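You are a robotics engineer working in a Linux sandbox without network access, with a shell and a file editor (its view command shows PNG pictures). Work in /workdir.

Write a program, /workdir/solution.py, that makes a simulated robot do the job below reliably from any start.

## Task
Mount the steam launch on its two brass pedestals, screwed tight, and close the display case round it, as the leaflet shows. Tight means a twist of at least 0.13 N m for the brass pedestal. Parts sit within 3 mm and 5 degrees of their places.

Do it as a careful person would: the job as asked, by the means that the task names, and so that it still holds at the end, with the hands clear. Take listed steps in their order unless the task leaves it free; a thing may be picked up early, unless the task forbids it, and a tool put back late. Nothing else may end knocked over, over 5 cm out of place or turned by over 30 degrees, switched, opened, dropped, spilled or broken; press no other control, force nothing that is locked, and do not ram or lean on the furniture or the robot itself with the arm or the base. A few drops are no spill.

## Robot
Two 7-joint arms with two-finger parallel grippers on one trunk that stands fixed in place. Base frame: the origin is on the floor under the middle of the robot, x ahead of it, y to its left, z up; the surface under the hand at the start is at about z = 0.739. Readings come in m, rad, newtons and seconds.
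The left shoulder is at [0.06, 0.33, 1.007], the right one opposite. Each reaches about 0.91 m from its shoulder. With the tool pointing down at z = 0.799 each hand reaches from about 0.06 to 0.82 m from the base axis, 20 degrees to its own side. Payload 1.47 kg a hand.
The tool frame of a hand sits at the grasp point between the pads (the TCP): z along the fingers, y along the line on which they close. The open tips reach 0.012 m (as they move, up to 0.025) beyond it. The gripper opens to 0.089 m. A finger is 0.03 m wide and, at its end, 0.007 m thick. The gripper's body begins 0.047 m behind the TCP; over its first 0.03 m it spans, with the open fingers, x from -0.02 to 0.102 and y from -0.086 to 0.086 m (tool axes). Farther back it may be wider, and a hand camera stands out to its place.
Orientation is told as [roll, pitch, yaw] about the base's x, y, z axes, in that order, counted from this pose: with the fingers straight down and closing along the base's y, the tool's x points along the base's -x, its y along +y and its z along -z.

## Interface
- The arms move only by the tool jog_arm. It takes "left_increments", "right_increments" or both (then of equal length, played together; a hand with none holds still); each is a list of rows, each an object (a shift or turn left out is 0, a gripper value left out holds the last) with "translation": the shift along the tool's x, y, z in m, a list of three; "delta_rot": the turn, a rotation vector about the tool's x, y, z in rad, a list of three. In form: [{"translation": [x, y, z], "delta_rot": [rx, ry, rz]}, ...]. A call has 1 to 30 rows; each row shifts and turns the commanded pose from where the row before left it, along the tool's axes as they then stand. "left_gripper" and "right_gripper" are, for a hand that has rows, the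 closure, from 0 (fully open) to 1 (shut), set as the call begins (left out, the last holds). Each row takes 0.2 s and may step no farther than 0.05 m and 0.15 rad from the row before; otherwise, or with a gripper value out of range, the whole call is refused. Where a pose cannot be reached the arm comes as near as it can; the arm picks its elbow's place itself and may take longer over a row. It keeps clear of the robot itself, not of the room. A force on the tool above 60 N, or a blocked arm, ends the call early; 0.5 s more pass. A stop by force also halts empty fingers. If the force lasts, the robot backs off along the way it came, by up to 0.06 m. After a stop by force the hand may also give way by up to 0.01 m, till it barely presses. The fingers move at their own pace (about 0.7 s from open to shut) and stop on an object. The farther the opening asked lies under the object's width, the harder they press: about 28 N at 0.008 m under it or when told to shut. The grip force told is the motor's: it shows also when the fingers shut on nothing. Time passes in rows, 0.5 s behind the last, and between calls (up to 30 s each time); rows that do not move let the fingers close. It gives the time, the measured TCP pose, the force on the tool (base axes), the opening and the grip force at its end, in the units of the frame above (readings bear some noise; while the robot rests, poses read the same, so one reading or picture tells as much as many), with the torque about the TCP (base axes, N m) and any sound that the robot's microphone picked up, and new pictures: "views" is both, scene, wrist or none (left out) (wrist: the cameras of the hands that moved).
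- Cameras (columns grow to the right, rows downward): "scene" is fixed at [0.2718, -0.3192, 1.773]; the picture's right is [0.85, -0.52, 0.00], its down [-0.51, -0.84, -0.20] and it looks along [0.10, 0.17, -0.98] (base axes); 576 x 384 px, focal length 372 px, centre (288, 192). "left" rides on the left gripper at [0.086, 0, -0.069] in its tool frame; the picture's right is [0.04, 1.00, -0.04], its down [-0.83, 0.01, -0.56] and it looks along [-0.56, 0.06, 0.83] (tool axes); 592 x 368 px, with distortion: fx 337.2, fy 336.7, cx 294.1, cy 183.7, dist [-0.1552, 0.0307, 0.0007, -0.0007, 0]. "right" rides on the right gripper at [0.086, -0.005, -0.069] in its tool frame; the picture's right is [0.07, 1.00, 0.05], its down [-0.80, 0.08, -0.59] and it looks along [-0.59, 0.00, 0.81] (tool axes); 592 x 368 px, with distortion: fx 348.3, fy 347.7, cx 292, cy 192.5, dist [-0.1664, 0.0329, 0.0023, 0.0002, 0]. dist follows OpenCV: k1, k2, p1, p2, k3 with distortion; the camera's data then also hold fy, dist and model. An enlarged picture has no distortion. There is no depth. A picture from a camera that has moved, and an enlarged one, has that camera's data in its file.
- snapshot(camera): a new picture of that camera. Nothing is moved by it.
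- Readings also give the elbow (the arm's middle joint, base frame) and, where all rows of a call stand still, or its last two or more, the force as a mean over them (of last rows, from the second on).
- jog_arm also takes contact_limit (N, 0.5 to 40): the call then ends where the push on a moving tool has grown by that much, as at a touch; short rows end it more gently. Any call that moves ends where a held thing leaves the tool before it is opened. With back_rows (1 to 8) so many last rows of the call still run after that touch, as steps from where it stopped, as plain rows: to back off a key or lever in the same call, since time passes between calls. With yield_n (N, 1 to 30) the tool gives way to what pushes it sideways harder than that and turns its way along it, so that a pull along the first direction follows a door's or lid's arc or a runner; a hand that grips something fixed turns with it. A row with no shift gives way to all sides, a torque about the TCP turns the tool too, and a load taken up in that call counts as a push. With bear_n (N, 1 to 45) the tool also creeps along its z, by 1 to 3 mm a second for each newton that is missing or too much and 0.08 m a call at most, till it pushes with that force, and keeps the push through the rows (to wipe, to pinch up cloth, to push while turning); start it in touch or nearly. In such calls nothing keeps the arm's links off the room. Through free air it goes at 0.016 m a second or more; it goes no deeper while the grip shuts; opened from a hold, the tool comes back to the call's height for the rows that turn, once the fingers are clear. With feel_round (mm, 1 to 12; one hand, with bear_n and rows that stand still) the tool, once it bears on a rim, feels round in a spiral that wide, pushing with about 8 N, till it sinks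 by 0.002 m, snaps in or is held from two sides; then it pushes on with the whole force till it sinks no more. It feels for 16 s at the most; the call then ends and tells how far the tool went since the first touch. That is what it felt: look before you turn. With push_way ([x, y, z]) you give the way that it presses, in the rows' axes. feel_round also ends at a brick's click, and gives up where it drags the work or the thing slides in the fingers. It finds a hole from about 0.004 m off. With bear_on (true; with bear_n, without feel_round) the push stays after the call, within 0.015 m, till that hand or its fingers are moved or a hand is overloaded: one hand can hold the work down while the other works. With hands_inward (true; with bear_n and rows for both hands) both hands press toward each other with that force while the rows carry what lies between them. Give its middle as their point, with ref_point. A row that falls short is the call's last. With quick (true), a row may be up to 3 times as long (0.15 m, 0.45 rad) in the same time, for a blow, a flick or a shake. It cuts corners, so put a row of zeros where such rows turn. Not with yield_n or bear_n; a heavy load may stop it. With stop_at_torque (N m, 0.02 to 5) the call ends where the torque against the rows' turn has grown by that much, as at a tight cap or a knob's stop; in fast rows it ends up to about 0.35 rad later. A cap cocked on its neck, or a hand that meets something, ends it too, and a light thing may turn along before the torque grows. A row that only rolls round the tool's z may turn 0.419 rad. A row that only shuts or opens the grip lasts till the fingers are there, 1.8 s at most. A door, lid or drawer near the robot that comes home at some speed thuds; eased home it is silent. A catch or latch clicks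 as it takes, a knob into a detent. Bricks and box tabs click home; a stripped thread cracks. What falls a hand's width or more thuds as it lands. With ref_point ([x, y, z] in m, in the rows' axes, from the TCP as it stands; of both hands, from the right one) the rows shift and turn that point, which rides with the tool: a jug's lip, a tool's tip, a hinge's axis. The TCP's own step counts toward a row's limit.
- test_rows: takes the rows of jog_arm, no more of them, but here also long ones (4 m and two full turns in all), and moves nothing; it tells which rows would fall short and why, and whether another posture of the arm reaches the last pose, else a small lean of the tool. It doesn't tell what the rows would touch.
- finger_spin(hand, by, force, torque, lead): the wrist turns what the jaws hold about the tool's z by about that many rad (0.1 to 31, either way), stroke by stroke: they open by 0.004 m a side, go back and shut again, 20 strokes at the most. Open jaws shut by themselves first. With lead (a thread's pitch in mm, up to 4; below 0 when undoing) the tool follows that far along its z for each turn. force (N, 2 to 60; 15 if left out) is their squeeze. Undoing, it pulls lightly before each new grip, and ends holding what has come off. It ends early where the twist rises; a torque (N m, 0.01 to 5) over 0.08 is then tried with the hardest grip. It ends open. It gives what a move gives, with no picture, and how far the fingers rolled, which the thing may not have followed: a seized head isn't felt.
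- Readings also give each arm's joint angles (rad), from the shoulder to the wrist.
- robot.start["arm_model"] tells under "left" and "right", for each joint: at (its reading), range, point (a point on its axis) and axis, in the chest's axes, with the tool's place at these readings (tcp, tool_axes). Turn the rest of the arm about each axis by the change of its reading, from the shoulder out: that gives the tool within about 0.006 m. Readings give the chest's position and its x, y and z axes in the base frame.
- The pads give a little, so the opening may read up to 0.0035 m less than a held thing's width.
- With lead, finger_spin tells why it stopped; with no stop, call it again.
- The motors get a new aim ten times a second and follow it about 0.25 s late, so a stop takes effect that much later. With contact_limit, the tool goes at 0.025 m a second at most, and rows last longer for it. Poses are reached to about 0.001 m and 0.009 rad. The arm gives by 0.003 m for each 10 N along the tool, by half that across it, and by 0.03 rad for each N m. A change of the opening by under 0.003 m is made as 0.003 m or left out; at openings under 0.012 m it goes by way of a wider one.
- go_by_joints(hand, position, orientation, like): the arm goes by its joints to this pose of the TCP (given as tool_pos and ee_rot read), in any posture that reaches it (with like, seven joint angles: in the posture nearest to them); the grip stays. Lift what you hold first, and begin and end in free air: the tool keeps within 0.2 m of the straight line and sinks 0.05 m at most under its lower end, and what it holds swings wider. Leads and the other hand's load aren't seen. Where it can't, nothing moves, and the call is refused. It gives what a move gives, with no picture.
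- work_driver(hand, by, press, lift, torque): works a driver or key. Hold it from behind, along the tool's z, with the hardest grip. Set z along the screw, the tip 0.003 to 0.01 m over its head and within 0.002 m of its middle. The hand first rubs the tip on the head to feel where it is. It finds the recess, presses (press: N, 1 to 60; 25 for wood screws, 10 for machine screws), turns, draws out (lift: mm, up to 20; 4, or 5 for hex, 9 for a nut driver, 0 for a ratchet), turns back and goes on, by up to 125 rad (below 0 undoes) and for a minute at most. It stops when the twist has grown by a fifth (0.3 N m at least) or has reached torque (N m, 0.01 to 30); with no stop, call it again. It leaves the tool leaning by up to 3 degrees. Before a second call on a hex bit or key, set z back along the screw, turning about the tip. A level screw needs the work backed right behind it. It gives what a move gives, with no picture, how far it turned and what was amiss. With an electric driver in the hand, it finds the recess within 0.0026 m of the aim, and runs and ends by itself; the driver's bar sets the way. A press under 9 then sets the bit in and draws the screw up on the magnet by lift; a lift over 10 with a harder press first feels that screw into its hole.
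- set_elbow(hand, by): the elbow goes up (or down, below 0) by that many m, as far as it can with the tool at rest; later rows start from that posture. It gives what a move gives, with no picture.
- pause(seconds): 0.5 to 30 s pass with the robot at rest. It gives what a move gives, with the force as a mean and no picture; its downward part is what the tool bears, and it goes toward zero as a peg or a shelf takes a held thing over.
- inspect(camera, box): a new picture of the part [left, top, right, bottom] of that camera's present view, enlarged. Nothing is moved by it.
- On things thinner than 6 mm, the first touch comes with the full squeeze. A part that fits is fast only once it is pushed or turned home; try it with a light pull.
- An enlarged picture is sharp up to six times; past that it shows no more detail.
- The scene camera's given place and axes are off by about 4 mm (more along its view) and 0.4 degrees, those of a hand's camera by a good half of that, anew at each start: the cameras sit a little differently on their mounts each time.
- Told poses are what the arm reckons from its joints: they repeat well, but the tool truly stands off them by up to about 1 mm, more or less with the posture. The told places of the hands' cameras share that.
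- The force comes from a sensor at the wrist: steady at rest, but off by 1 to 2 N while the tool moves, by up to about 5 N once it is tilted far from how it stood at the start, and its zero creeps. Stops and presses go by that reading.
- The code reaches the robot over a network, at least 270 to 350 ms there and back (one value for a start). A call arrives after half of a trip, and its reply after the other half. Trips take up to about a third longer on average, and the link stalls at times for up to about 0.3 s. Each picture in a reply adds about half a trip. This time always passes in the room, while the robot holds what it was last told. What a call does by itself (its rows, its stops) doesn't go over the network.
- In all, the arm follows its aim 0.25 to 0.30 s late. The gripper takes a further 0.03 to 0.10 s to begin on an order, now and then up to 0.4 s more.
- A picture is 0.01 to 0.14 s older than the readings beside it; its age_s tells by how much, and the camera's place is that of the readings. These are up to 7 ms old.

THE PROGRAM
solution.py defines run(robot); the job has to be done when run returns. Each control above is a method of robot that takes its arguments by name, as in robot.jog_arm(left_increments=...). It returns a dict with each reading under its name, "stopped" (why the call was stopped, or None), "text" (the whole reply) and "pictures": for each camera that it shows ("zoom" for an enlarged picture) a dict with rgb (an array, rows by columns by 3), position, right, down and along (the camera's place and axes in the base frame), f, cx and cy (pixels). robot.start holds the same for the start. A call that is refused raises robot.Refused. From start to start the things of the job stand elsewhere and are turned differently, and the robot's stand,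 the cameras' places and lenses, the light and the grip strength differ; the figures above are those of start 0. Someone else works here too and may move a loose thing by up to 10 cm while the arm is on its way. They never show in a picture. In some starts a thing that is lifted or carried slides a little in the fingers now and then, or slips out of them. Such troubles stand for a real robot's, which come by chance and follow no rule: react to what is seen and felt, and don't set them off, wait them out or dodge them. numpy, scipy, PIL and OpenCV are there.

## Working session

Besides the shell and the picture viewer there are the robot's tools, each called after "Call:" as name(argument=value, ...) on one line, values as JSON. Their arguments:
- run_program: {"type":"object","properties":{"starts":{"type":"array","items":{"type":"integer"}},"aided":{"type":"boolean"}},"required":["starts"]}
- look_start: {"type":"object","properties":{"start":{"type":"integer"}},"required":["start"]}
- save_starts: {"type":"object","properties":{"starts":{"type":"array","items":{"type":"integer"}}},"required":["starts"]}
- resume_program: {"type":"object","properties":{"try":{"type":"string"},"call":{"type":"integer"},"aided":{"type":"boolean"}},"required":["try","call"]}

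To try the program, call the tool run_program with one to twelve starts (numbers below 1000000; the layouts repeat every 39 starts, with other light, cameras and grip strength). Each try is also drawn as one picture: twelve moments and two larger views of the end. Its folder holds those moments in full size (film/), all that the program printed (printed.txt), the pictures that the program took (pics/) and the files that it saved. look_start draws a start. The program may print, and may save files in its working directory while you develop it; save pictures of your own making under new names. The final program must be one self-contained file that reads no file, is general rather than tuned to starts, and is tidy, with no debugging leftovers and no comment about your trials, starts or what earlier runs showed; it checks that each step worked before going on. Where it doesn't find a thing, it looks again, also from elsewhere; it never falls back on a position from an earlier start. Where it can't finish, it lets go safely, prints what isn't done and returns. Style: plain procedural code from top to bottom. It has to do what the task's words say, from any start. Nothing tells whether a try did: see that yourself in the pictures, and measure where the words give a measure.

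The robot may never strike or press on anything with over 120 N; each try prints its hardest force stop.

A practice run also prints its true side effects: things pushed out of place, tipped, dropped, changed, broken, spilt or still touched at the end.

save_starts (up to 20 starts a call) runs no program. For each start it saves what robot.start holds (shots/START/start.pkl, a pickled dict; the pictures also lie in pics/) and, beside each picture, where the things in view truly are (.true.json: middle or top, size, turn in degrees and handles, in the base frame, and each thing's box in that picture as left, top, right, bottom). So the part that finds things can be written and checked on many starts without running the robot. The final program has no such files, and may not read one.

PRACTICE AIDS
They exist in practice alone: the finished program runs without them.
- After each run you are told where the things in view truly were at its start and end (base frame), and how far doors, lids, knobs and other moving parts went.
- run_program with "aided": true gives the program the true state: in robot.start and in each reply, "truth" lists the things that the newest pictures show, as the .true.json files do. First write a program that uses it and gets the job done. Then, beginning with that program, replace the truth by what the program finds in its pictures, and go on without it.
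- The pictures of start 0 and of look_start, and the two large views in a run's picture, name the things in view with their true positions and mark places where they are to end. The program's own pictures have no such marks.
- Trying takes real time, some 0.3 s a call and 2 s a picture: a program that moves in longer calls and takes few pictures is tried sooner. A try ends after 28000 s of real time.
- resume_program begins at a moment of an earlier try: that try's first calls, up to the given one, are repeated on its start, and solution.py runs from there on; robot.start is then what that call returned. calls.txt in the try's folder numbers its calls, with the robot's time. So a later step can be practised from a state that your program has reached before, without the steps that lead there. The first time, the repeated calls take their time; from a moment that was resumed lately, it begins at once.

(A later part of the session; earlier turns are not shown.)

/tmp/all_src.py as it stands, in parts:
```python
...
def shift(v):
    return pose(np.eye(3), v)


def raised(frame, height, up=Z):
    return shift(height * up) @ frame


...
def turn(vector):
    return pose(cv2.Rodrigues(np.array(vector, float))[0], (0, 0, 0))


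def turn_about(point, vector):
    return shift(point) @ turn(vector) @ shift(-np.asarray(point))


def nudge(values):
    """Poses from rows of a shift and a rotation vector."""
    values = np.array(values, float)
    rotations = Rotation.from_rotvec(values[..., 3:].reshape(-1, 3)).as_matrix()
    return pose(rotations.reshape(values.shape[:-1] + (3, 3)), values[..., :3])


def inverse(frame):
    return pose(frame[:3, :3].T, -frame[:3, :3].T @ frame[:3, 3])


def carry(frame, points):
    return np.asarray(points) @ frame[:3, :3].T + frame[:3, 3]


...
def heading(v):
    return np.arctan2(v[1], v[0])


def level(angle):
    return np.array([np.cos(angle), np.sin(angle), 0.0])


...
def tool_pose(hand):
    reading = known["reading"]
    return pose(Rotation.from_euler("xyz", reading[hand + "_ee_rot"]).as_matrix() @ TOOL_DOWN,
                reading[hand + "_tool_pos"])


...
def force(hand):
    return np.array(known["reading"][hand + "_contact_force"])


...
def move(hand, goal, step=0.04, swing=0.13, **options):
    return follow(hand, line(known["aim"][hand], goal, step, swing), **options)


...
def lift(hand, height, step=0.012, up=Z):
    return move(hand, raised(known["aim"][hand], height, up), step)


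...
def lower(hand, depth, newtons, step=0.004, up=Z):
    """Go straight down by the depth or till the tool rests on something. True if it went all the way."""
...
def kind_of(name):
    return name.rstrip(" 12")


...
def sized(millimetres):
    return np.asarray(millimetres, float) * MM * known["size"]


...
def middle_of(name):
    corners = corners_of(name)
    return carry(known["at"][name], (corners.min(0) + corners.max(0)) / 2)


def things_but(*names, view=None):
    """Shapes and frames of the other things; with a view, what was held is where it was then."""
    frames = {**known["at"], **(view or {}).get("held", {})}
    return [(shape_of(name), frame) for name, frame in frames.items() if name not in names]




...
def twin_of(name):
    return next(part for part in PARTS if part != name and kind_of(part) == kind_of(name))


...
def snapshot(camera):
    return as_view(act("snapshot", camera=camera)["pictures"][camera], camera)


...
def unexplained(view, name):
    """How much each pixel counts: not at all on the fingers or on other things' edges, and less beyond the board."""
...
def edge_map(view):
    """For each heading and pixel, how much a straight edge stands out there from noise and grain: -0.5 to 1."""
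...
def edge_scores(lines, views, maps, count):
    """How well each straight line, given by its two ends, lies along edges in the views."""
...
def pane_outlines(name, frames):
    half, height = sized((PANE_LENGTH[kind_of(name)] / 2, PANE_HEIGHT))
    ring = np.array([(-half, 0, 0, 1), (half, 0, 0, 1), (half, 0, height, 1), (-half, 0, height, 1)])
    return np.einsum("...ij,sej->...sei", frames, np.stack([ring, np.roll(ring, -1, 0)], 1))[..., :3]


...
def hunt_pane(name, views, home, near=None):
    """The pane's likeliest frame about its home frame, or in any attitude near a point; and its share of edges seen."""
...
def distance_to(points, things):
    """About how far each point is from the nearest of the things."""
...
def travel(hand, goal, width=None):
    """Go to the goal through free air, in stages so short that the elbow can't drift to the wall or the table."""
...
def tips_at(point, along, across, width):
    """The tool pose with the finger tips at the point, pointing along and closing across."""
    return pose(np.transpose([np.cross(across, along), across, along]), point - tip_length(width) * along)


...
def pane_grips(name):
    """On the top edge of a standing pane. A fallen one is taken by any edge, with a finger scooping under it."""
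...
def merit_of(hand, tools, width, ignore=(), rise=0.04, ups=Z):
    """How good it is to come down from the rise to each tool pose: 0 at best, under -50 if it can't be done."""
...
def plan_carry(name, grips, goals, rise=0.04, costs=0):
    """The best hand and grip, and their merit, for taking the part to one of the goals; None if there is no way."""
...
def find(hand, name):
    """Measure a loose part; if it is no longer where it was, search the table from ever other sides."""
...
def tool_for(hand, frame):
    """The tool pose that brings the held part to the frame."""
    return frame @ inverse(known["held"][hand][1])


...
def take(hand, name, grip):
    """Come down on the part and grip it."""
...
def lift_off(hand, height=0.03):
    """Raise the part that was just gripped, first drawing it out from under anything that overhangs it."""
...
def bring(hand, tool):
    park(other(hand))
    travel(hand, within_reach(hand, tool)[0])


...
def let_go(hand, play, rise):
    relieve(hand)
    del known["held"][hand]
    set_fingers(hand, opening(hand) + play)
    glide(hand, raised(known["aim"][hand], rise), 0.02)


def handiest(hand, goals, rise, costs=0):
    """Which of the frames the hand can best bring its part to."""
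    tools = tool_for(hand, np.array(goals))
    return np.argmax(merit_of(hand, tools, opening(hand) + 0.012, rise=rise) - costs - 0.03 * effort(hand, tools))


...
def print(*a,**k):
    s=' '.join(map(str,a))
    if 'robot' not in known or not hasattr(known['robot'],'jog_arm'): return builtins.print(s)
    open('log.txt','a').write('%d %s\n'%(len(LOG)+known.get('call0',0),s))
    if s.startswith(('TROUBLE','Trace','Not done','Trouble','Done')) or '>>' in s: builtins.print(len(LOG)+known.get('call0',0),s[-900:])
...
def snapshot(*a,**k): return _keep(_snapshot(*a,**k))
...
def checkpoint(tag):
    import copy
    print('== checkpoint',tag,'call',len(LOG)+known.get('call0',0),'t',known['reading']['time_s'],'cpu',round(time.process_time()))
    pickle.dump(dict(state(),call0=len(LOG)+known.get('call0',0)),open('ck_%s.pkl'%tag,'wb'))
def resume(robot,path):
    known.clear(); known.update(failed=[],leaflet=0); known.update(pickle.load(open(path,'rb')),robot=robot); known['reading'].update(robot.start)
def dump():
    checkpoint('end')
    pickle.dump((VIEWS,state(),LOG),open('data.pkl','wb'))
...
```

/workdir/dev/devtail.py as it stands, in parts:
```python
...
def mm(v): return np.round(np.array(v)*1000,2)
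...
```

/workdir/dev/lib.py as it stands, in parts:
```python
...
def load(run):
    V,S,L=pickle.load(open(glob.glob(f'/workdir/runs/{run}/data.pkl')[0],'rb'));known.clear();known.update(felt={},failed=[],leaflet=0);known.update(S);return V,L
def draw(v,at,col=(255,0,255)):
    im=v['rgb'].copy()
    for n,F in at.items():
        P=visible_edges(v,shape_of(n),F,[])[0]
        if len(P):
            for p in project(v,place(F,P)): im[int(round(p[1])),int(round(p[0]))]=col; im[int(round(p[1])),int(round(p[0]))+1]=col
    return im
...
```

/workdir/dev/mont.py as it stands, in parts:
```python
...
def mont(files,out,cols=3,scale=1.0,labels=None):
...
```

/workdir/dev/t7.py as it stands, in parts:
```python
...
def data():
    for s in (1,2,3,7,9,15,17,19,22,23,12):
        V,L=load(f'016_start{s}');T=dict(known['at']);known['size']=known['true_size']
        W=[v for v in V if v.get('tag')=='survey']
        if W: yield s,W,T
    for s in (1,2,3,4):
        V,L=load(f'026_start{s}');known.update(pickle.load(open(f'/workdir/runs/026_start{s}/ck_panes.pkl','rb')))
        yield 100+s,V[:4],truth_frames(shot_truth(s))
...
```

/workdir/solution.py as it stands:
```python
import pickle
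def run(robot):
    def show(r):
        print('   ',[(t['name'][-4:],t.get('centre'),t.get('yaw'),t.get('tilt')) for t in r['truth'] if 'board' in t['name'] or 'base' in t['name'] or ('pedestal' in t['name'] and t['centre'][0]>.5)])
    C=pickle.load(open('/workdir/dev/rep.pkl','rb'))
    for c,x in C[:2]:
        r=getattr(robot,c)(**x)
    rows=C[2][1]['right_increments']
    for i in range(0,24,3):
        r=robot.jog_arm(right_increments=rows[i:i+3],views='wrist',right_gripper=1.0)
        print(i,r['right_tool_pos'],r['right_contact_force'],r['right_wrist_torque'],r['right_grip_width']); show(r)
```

```bash
cd /workdir/dev && cat mk.sh; cat > exp14.py <<'E'
def run(robot):
  import traceback
  try:
    resume(robot,'/workdir/runs/036_start19/ck_t402.pkl')
    n='short pane 1';h='left';B=known['at']['board']
    def show(s):
        snapshot(h)
        builtins.print(s,mm(carry(inverse(B),tool_pose(h)[:3,3])),force(h),known['reading'][h+'_wrist_torque'],[(mm(carry(inverse(B),t['centre'])).round(),t['yaw'],t.get('tilt')) for t in known['reading']['truth'] if t['name']=='short pane' and t['centre'][2]<.78])
    m=middle_of(n);w=.065
    F=known['at'][n]
    tools=[tips_at(m+.002*Z,-Z,level(heading(F[:3,2])+k*np.pi),w) for k in (0,1)]
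    mer=merit_of(h,tools,w,[n]);builtins.print(mer)
    tool=tools[mer.argmax()]
    travel(h,raised(tool,.03),w);show('over')
    lower(h,.035,3);show('down')
    a=known['aim'][h]
    move(h,shift(-.05*B[:3,0])@a,.005,bear_n=6);show('drag')
    known['aim'][h]=a=tool_pose(h)
    move(h,turn_about(a[:3,3],.4*Z)@a,.005,.05,bear_n=6);show('turn')
    known['aim'][h]=a=tool_pose(h)
    move(h,shift(-.04*B[:3,0])@turn_about(a[:3,3],-.4*Z)@a,.005,.05,bear_n=6);show('both')
    known['aim'][h]=a=tool_pose(h)
    lift(h,.04);show('up')
  except Exception: print(traceback.format_exc())
  finally: dump()
E
./mk.sh exp14.py
```

```text
#!/bin/bash
cd /workdir/dev; cat $(ls src/*.py | grep -v 99_) devtail.py "$@" > ../solution.py; python3 -m py_compile ../solution.py
```

Call:
resume_program(try="036_start19", call=402, aided=true)

```text
start 19: the program ran to its end; ended at 989 s after 14 calls; force stops 0; side effects: the hand isn't clear of long pane; picture: runs/040_start19/film.png
truly, at the start (base frame, m): display case base middle [0.516, -0.007, 0.825], turned -77.0 degrees; model steam launch middle [0.363, 0.046, 0.803], turned 101.0 degrees; display case lid middle [0.501, -0.266, 0.775], turned -160.0 degrees; long pane middle [0.42, 0.326, 0.814], turned 11.0 degrees; short pane middle [0.498, 0.252, 0.818], turned 11.0 degrees; long pane middle [0.425, 0.285, 0.818], turned 11.0 degrees; short pane middle [0.504, 0.22, 0.818], turned 11.0 degrees; brass pedestal middle [0.273, -0.033, 0.759], turned -169.0 degrees; brass pedestal middle [0.434, -0.155, 0.771], turned 38.0 degrees; display case project board middle [0.457, 0.006, 0.764], turned -79.0 degrees; display case leaflet middle [0.754, 0.101, 0.881], turned -88.0 degrees
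truly, at the end (base frame, m): display case base middle [0.528, -0.01, 0.825], turned -77.0 degrees; model steam launch middle [0.5, 0.057, 0.806], turned -73.0 degrees; display case lid middle [0.511, -0.269, 0.775], turned -160.0 degrees; long pane middle [0.416, 0.364, 0.767], turned 10.0 degrees; short pane middle [0.511, 0.251, 0.818], turned 10.0 degrees; long pane middle [0.439, 0.281, 0.818], turned 10.0 degrees; short pane middle [0.519, 0.218, 0.818], turned 10.0 degrees; brass pedestal middle [0.48, 0.019, 0.792], turned 37.0 degrees; brass pedestal middle [0.568, -0.023, 0.792], turned -156.0 degrees; display case project board middle [0.469, 0.003, 0.764], turned -80.0 degrees; display case leaflet middle [0.754, 0.101, 0.881], turned -88.0 degrees
[-0.9018 -0.9018]
over [  8.46 192.07  46.18] [-0.3  0.   0.4] [-0.02, -0.03, 0.01] []
down [  9.29 191.1   30.88] [-0.9 -0.1  4.4] [0.03, -0.29, 0.02] []
drag [-41.76 192.18  21.48] [-0.1  0.6  0.2] [-0.11, 0.0, 0.02] []
turn [-39.55 191.46  19.08] [0.4 1.6 6.9] [-0.01, 0.08, -0.11] []
both [-79.35 190.16  19.38] [3.  1.  6.3] [0.0, 0.01, 0.0] []
up [-81.47 191.87  56.18] [-0.2  0.1  0.3] [-0.04, -0.02, 0.02] []
```

```bash
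cd /workdir/dev && grep "checkpoint launch" ../runs/036_start28/log.txt; cat > exp14.py <<'E'
def run(robot):
  import traceback
  try:
    resume(robot,'/workdir/runs/036_start28/ck_launch.pkl')
    n='short pane 1';B=known['at']['board']
    goals=[B@shift(sized((40,190,1)))@turn((np.pi/2+.25)*Z)@turn(-.25*X)@turn(k*np.pi*Z) for k in (0,1)]
    h,g,_=plan_carry(n,pane_grips(n),goals)
    take(h,n,g);lift_off(h)
    goal=goals[handiest(h,goals,.04)]
    bring(h,raised(tool_for(h,goal),.04));lower(h,.045,3);let_go(h,.03,.08)
    known['lost'].add(n)
    checkpoint('tflat')
    find(h,n)
    checkpoint('tfound')
  except Exception: print(traceback.format_exc())
  finally: dump()
E
./mk.sh exp14.py
```

```text
237 == checkpoint launch call 237 t 590.5 cpu 72
```

Call:
resume_program(try="036_start28", call=237, aided=true)

```text
start 28: the program ran to its end; ended at 659 s after 27 calls; force stops 0; side effects: none; picture: runs/041_start28/film.png
truly, at the start (base frame, m): display case base middle [0.571, 0.175, 0.821], turned -84.0 degrees; model steam launch middle [0.342, 0.21, 0.793], turned -68.0 degrees; display case lid middle [0.566, -0.128, 0.77], turned 43.0 degrees; long pane middle [0.449, 0.48, 0.814], turned 12.0 degrees; short pane middle [0.532, 0.414, 0.814], turned 12.0 degrees; long pane middle [0.456, 0.446, 0.814], turned 12.0 degrees; short pane middle [0.539, 0.382, 0.814], turned 12.0 degrees; brass pedestal middle [0.385, 0.03, 0.766], turned 34.0 degrees; brass pedestal middle [0.482, -0.013, 0.766], turned -49.0 degrees; display case project board middle [0.499, 0.163, 0.759], turned -78.0 degrees
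truly, at the end (base frame, m): display case base middle [0.571, 0.175, 0.821], turned -84.0 degrees; model steam launch middle [0.571, 0.175, 0.831], turned -84.0 degrees; display case lid middle [0.566, -0.128, 0.77], turned 43.0 degrees; long pane middle [0.449, 0.48, 0.814], turned 12.0 degrees; short pane middle [0.533, 0.414, 0.814], turned 12.0 degrees; long pane middle [0.457, 0.445, 0.814], turned 12.0 degrees; short pane middle [0.451, 0.345, 0.756], turned -50.0 degrees; brass pedestal middle [0.566, 0.218, 0.791], turned 11.0 degrees; brass pedestal middle [0.575, 0.132, 0.791], turned 87.0 degrees; display case leaflet middle [0.811, 0.269, 0.876], turned -77.0 degrees; display case project board middle [0.499, 0.163, 0.759], turned -78.0 degrees; blue club t-shirt middle [0.595, 0.747, 0.782], its own corners (two of the hem, then the upper outer ends) [[0.58, 0.826, 0.749], [0.616, 0.757, 0.749], [0.504, 0.707, 0.748], [0.651, 0.824, 0.75]], the middle of its top edge [0.566, 0.645, 0.749], 17% lying open; laundry basket middle [0.583, 0.753, 0.791], turned -166.0 degrees
```

```bash
cd /workdir/dev && ./lg 041_start28; grep checkpoint ../runs/041_start28/log.txt
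```

```text
237 plan short pane 1 [('left', -0.22, 0.2)]
239 glance short pane 1 [0.75] [-0. -0.02 -0. ] mm [0. -0. 0.] mrad err [0.4 -0.3 -0.5]
242 grip short pane 1 left 2.8 2.9 0 [0.07 0.11 -0.37] mm [0.2 2.2 -0.2] mrad [0.5 -0.1 -0.2]
259 slot [-0.4 0.02 -0.15 0.01]
259 slot [-0.1 0. -0.01 0.01]
259 search [(0.35, -0.1), (0.31, 0.01), (0.38, 0.07), (0.41, 0.09), (0.41, -0.05), (0.33, 0.05), (0.46, -0.01), (0.51, 0.04), (0.55, 0.05)] err [24.6 
264 measure short pane 1 left 0.98 err [24.8 -34.7 -65.5] 0.134
264 == checkpoint end call 264 t 658.5 cpu 10
250 == checkpoint tflat call 250 t 619.2 cpu 1
264 == checkpoint tfound call 264 t 658.5 cpu 10
264 == checkpoint end call 264 t 658.5 cpu 10
```

```bash
cd /workdir/dev && ./r <<'E'
V,L=load('041_start28');n='short pane 1'
B=known['at']['board'];print(mm(carry(inverse(B),middle_of(n))),inverse(B)@known['at'][n],[t for t in known['reading']['truth'] if t['name']=='short pane'])
print(len(V),[v['call'] for v in V])
mont([draw(v,{n:known['at'][n]}) for v in V[-6:]],'/tmp/a.png',2,1)
E
```

```text
[103.4  197.91  -5.49] [[-0.0037  0.1337 -0.991   0.1588]
 [-0.9998 -0.0219  0.0007  0.1979]
 [-0.0216  0.9908  0.1337 -0.013 ]
 [ 0.      0.      0.      1.    ]] [{'name': 'short pane', 'centre': [0.533, 0.414, 0.814], 'size': [0.091, 0.003, 0.112], 'yaw': 12.0, 'tilt': 2, 'foot_top_z': [0.758, 0.87]}, {'name': 'short pane', 'centre': [0.451, 0.345, 0.756], 'size': [0.091, 0.003, 0.112], 'yaw': -50.0, 'tilt': 90, 'foot_top_z': [0.754, 0.757]}]
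7 [2, 15, 17, 19, 22, 24, 27]
```

View /tmp/a.png

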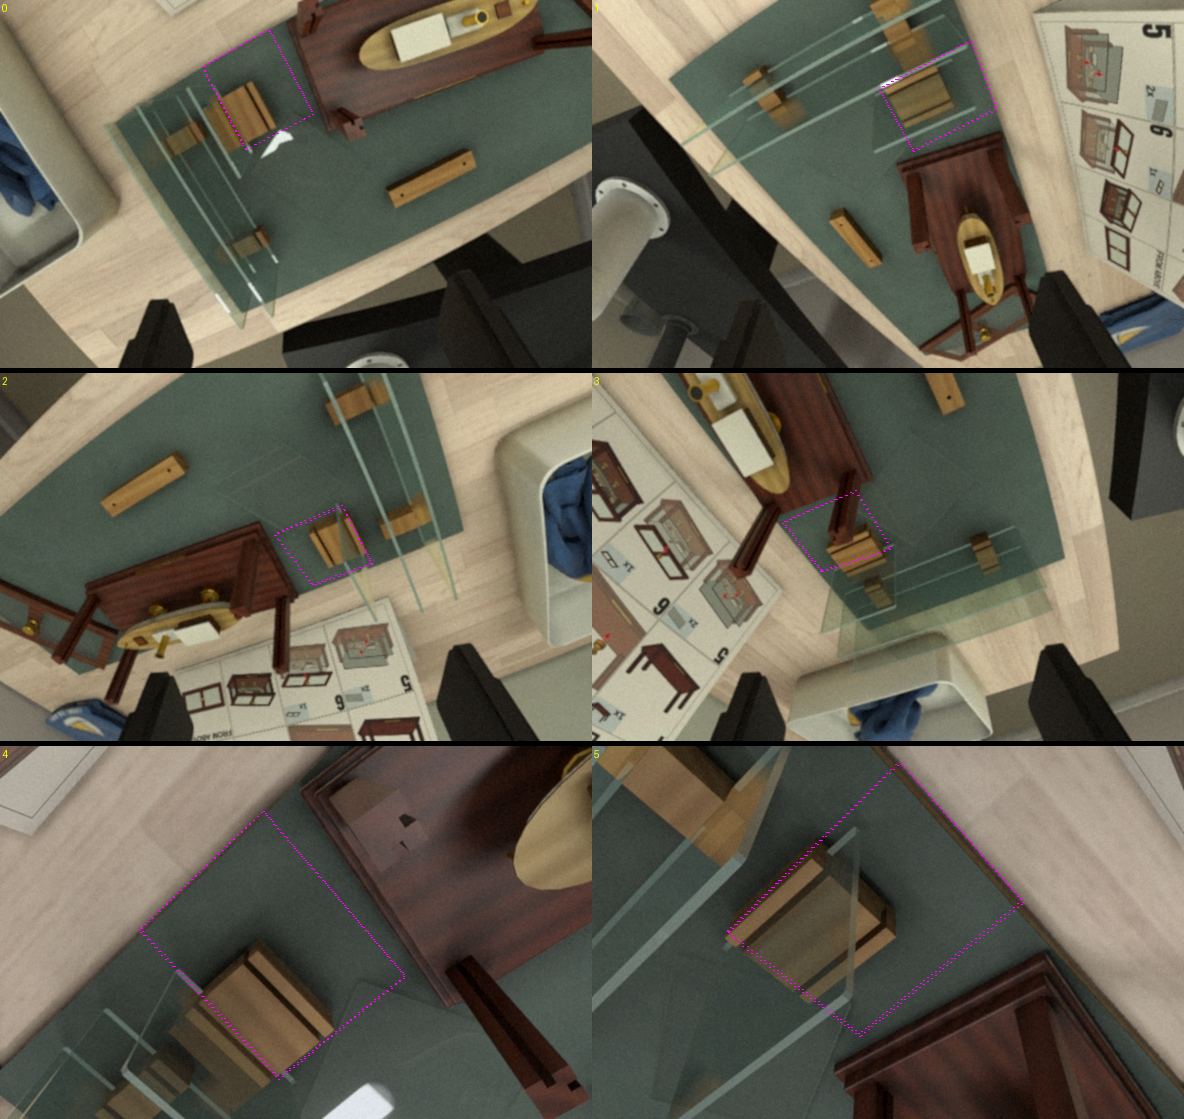

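```bash
cd /workdir/dev && cat > searchset.py <<'E'
# collect all pane searches (4 wide views) with the truth of that pane
import os,re
out=[]
for d in sorted(glob.glob('/workdir/runs/0[2-9]*')):
    if not os.path.exists(d+'/data.pkl') or not os.path.exists(d+'/log.txt') or d[-11:-8]=='040': continue
    cs=[int(l.split()[0]) for l in open(d+'/log.txt') if re.match(r'\d+ +search ',l)]
    if not cs: continue
    V,S,L=pickle.load(open(d+'/data.pkl','rb'));c0=S.get('call0',0)
    names={}
    for l in open(d+'/log.txt'):
        m=re.match(r'(\d+) measure (\w+ pane \d)',l)
        if m: names[int(m[1])]=m[2]
    for c in cs[:7]:
        vs=[v for v in V if v['call']+c0<=c][-4:]
        nx=[k for k in sorted(names) if k>c]
        if not nx or 'truth' not in L[vs[0]['call']-1][2]: continue
        n=names[nx[0]];T={}
        for v in vs:
            v.pop('edges',None)
            for t in L[v['call']-1][2]['truth']:
                if t['name']==kind_of(n) and 'centre' in t: T[tuple(t['centre'])]=t
        out.append((d.split('/')[-1],c,n,vs,{k:S[k] for k in('size','fix','mount','taken')},list(T.values())))
pickle.dump(out,open('/tmp/searchset.pkl','wb'));print(len(out))
E
./r < searchset.py; ./r <<'E'
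for run,c,n,vs,S,T in pickle.load(open('/tmp/searchset.pkl','rb')):
    known.clear();known.update(S,at=vs[-1]['at']);B=known['at']['board']
    T=[t for t in T if np.linalg.norm(t['centre']-middle_of(twin_of(n)))>.006]
    print(run,c,n,[(mm(carry(inverse(B),t['centre'])).round().tolist(),t['tilt']) for t in T])
E
```

```text
13
031_start18 404 short pane 2 [([89.0, 244.0, 61.0], 0)]
031_start18 448 long pane 1 [([20.0, 289.0, 61.0], 0)]
031_start18 512 long pane 1 [([-50.0, 242.0, 19.0], 96)]
034_start29 333 short pane 2 [([62.0, 217.0, 22.0], 90)]
034_start31 335 short pane 2 [([82.0, 223.0, 22.0], 90)]
036_start19 297 short pane 1 [([9.0, 191.0, 1.0], 90)]
036_start19 311 short pane 1 [([9.0, 191.0, 1.0], 90)]
036_start19 323 short pane 1 [([9.0, 191.0, 1.0], 90)]
036_start19 336 short pane 1 [([9.0, 191.0, 1.0], 90)]
036_start19 349 short pane 1 [([9.0, 191.0, 1.0], 90)]
036_start19 362 short pane 1 [([9.0, 191.0, 1.0], 90)]
036_start24 314 short pane 2 [([85.0, 182.0, 60.0], 2)]
041_start28 259 short pane 1 [([-8.0, 187.0, 2.0], 90)]
```

```bash
cd /workdir/dev && ./r <<'E'
import time
known.clear();ck('036_start19','t402');F19=known['at']['short pane 1']
ims=[]
for run,c,n,vs,S,T in pickle.load(open('/tmp/searchset.pkl','rb')):
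    if run not in('036_start19','041_start28'): continue
    known.clear();known.update(S,at=vs[-1]['at']);B=known['at']['board']
    lay=turn(X*np.pi/2)@shift(-sized(PANE_HEIGHT/2)*Z)
    F=F19 if '19' in run else shift((.451,.345,B[2,3]+.0015))@turn(np.radians(-50)*Z)@lay
    maps=[edge_map(v)*unexplained(v,n) for v in vs]
    t=time.time()
    near=mid(n,F)
    g=np.stack(np.meshgrid(np.arange(-.12,.12,.002),np.arange(-.12,.12,.002),[0],[0],[0],np.arange(0,np.pi,.035)),-1).reshape(-1,6)
    fr=shift((*near[:2],B[2,3]+.002))@nudge(g)@lay
    sc=np.concatenate([edge_scores(pane_outlines(n,fr[i:i+50000]),vs,maps,6).mean(-1) for i in range(0,len(fr),50000)])
    d=np.linalg.norm(g[:,:2],axis=1)
    i=np.argmax(sc-9*(d>.006));j=np.argmax(sc-9*(d<.012))
    print(run,c,'true',edge_scores(pane_outlines(n,fr[i]),vs,maps,20).round(2),[round(float(edge_scores(pane_outlines(n,fr[i]),[v],[m],20).mean()),2) for v,m in zip(vs,maps)],round(fit(n,fr[i],vs,.0015,LOOSE)[1],2),'false',edge_scores(pane_outlines(n,fr[j]),vs,maps,20).round(2),mm(g[j,:2]),round(time.time()-t))
    if c in(297,323): ims+=[draw(v,{n:fr[i]@shift((0,0,0))}) if k==0 else v['rgb'] for k,v in enumerate(vs)][:3]
mont(ims,'/tmp/a.png',2,1)
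E
```

```text
036_start19 297 true [ 0.43  0.57  0.19 -0.02] [0.54, 0.13, 0.09, 0.41] 0.58 false [0.08 0.1  0.43 0.37] [86. 94.] 14
036_start19 311 true [ 0.18  0.5   0.26 -0.02] [0.34, 0.04, 0.4, 0.14] 0.63 false [ 0.44 -0.    0.11  0.3 ] [90. 76.] 14
036_start19 323 true [ 0.11  0.06  0.22 -0.17] [0.05, 0.21, -0.08, 0.03] 0.44 false [ 0.1  -0.01  0.39  0.15] [86. 92.] 14
036_start19 336 true [ 0.29  0.42  0.23 -0.01] [0.37, 0.57, 0.0, -0.02] 0.65 false [ 0.26 -0.01  0.13  0.25] [90. 76.] 13
036_start19 349 true [0.23 0.29 0.44 0.1 ] [0.46, 0.32, 0.2, 0.07] 0.62 false [ 0.18 -0.01  0.33  0.27] [90. 74.] 14
036_start19 362 true [0.46 0.55 0.26 0.21] [0.6, 0.52, 0.29, 0.07] 0.67 false [0.23 0.01 0.2  0.49] [90. 74.] 13
041_start28 259 true [0.15 0.25 0.29 0.33] [0.44, 0.06, 0.09, 0.43] 0.56 false [ 0.33  0.52  0.12 -0.12] [112.  32.] 13
```

View /tmp/a.png

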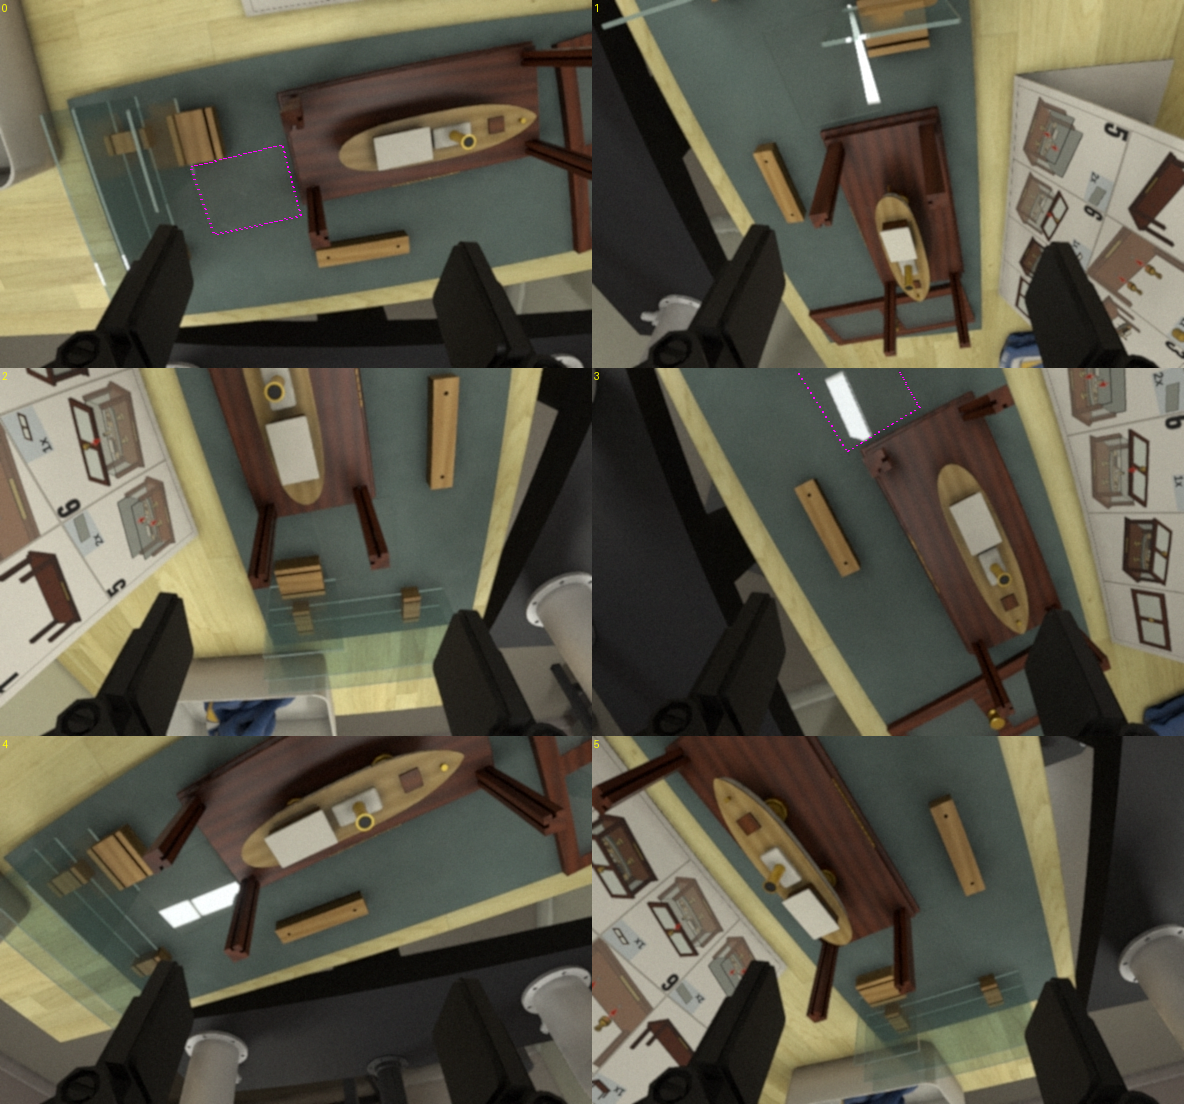

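```bash
cd /workdir/dev && cat > paneset.py <<'E'
import os,re
out=[]
for d in sorted(glob.glob('/workdir/runs/0[2-9]*')):
    if not os.path.exists(d+'/data.pkl') or not os.path.exists(d+'/log.txt') or d[-11:-8]=='040' or d.split('/')[-1]<'029': continue
    ms=[re.match(r'(\d+) measure (\w+ pane \d) \w+ ([\d.]+) err \[(.*)\] (.*)',l) for l in open(d+'/log.txt')]
    ms=[m for m in ms if m and (float(m[3])<.85 or float(m[5])<.99 or np.abs(np.array(m[4].split(),float)).max()>4)]
    if not ms: continue
    V,S,L=pickle.load(open(d+'/data.pkl','rb'));c0=S.get('call0',0)
    for m in ms[:12]:
        vs=[v for v in V if v['call']+c0<=int(m[1])][-2:]
        for v in vs: v.pop('edges',None)
        out.append((d.split('/')[-1],int(m[1]),m[2],vs,{k:S[k] for k in('size','fix','mount','taken')},[t for v in vs for t in L[v['call']-1][2]['truth'] if t['name']==kind_of(m[2]) and 'centre' in t]))
pickle.dump(out,open('/tmp/paneset.pkl','wb'));print(len(out))
E
./r < paneset.py; cat > panetest.py <<'E'
for run,c,n,vs,S,T in pickle.load(open('/tmp/paneset.pkl','rb')):
    known.clear();known.update(S,at=vs[-1]['at'],leaflet=0)
    F,s=hunt_pane(n,vs,known['at'][n])
    maps=[edge_map(v)*unexplained(v,n) for v in vs]
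    e=min([np.linalg.norm(t['centre']-mid(n,F)) for t in T],default=1)
    P=np.linspace(*pane_outlines(n,F).swapaxes(0,1),12).reshape(-1,3)
    d=distance_to(P,things_but(n)+[(SURROUNDINGS[:1],known['at']['board'])])
    print(run[:3],run[9:],c,n[0]+n[-1],'err',int(e*1e3),'sup',round(s,2),edge_scores(pane_outlines(n,F),vs,maps,20).round(2),'pen',mm(d.min()).round(1),mm(np.minimum(d,0).mean()).round(1),'up',F[2,2].round(2))
E
./r < panetest.py
```

```text
44
029 20 63 s2 err 113 sup 0.66 [0.74 0.32 0.45 0.34] pen -2.5 -0.2 up 0.99
029 20 85 l1 err 31 sup 0.37 [-0.1  -0.19  0.09  0.02] pen -5.2 -0.8 up 0.99
029 9 61 s2 err 0 sup 0.84 [ 0.49  0.86 -0.1   0.59] pen -4.2 -0.5 up 1.0
031 18 516 l1 err 0 sup 0.92 [0.91 0.74 0.83 0.88] pen 0.6 0.0 up 0.12
031 18 520 l1 err 1 sup 0.9 [0.92 0.68 0.74 0.95] pen 1.0 0.0 up 0.11
031 7 454 s2 err 2 sup 0.72 [ 0.1   0.6  -0.27  0.86] pen 3.4 0.0 up 1.0
034 25 305 s2 err 1 sup 0.78 [ 0.97  0.42 -0.17  0.98] pen 0.2 0.0 up 1.0
034 29 323 s2 err 36 sup 0.34 [ 0.05  0.16 -0.07 -0.24] pen -5.7 -1.4 up 1.0
034 29 337 s2 err 1 sup 0.84 [0.7  0.88 0.41 0.89] pen 0.0 0.0 up -0.01
034 31 326 s2 err 52 sup 0.27 [ 0.71  0.39 -0.11 -0.06] pen 1.5 0.0 up 0.98
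034 31 339 s2 err 1 sup 0.84 [0.41 0.98 1.   0.96] pen 3.2 0.0 up -0.01
034 31 343 s2 err 0 sup 0.88 [1.   0.89 0.   0.95] pen 3.4 0.0 up 0.01
034 31 347 s2 err 1 sup 0.87 [1.   0.9  0.05 0.95] pen 3.6 0.0 up 0.01
034 31 351 s2 err 1 sup 0.88 [0.05 0.92 1.   0.95] pen 3.6 0.0 up -0.01
034 31 355 s2 err 1 sup 0.92 [0.02 0.9  1.   0.95] pen 3.6 0.0 up -0.0
034 31 359 s2 err 1 sup 0.9 [0.09 0.9  1.   0.95] pen 3.6 0.0 up -0.01
034 31 363 s2 err 1 sup 0.89 [0.   0.91 1.   0.95] pen 3.5 0.0 up -0.0
034 31 367 s2 err 0 sup 0.92 [1.   0.93 0.02 0.95] pen 3.5 0.0 up 0.0
035 23 78 s2 err 0 sup 0.83 [ 0.32  0.62 -0.31  0.7 ] pen 0.1 0.0 up 1.0
035 8 319 s2 err 2 sup 0.82 [ 0.12  0.4  -0.37  0.57] pen -5.5 -0.7 up 1.0
036 19 68 l2 err 1 sup 0.72 [0.4  0.28 0.54 0.74] pen 0.3 0.0 up 1.0
036 19 278 s1 err 0 sup 0.9 [ 0.57  0.23 -0.25 -0.1 ] pen -3.2 -0.4 up 1.0
036 19 302 s1 err 215 sup 0.68 [0.54 0.61 0.6  0.59] pen -20.1 -4.7 up 0.97
036 19 315 s1 err 244 sup 0.47 [0.39 0.09 0.35 0.87] pen -0.0 -0.0 up -0.0
036 19 327 s1 err 220 sup 0.32 [ 0.06 -0.16 -0.11 -0.03] pen 47.6 0.0 up 0.53
036 19 340 s1 err 166 sup 0.37 [-0.14  0.2   0.23  0.51] pen -3.2 -0.6 up 1.0
036 19 353 s1 err 205 sup 0.44 [ 0.22 -0.08  0.13  0.95] pen 0.9 0.0 up 0.06
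036 19 366 s1 err 1 sup 0.79 [0.98 0.69 0.79 0.71] pen -2.4 -0.8 up 0.04
036 19 402 s1 err 1 sup 0.75 [0.81 0.57 0.91 0.9 ] pen 0.9 0.0 up 0.01
036 19 406 s1 err 1 sup 0.77 [0.97 0.8  0.89 0.7 ] pen -2.2 -0.8 up 0.04
036 19 410 s1 err 1 sup 0.71 [0.76 0.59 0.86 0.72] pen 1.0 0.0 up 0.0
036 19 414 s1 err 0 sup 0.78 [0.94 0.88 0.91 0.72] pen -1.7 -0.6 up 0.04
036 24 265 s2 err 45 sup 0.78 [ 0.34  0.32 -0.49  0.09] pen 3.6 0.0 up 1.0
036 24 301 s2 err 79 sup 0.71 [ 0.43  0.51 -0.11 -0.1 ] pen 3.2 0.0 up 1.0
036 24 305 s2 err 79 sup 0.7 [ 0.47  0.57 -0.11  0.05] pen 3.3 0.0 up 1.0
036 24 318 s2 err 0 sup 0.77 [ 0.87  0.5  -0.32  0.55] pen 3.6 0.0 up 1.0
036 24 322 s2 err 0 sup 0.76 [ 0.82  0.61 -0.3   0.34] pen 4.4 0.0 up 1.0
036 24 326 s2 err 0 sup 0.78 [ 0.85  0.55 -0.26  0.37] pen 4.1 0.0 up 1.0
036 24 330 s2 err 0 sup 0.79 [ 0.85  0.61 -0.3   0.43] pen 4.4 0.0 up 1.0
036 24 334 s2 err 0 sup 0.8 [ 0.86  0.47 -0.28  0.61] pen 3.4 0.0 up 1.0
036 24 338 s2 err 0 sup 0.81 [ 0.83  0.66 -0.28  0.19] pen 4.2 0.0 up 1.0
036 24 342 s2 err 0 sup 0.82 [ 0.84  0.64 -0.3   0.36] pen 4.0 0.0 up 1.0
036 28 273 s2 err 0 sup 0.83 [-0.27  0.23 -0.16  0.6 ] pen -4.3 -0.6 up 1.0
041 28 264 s1 err 85 sup 0.74 [-0.05  0.15 -0.02  0.02] pen -5.6 -1.7 up -0.03
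```

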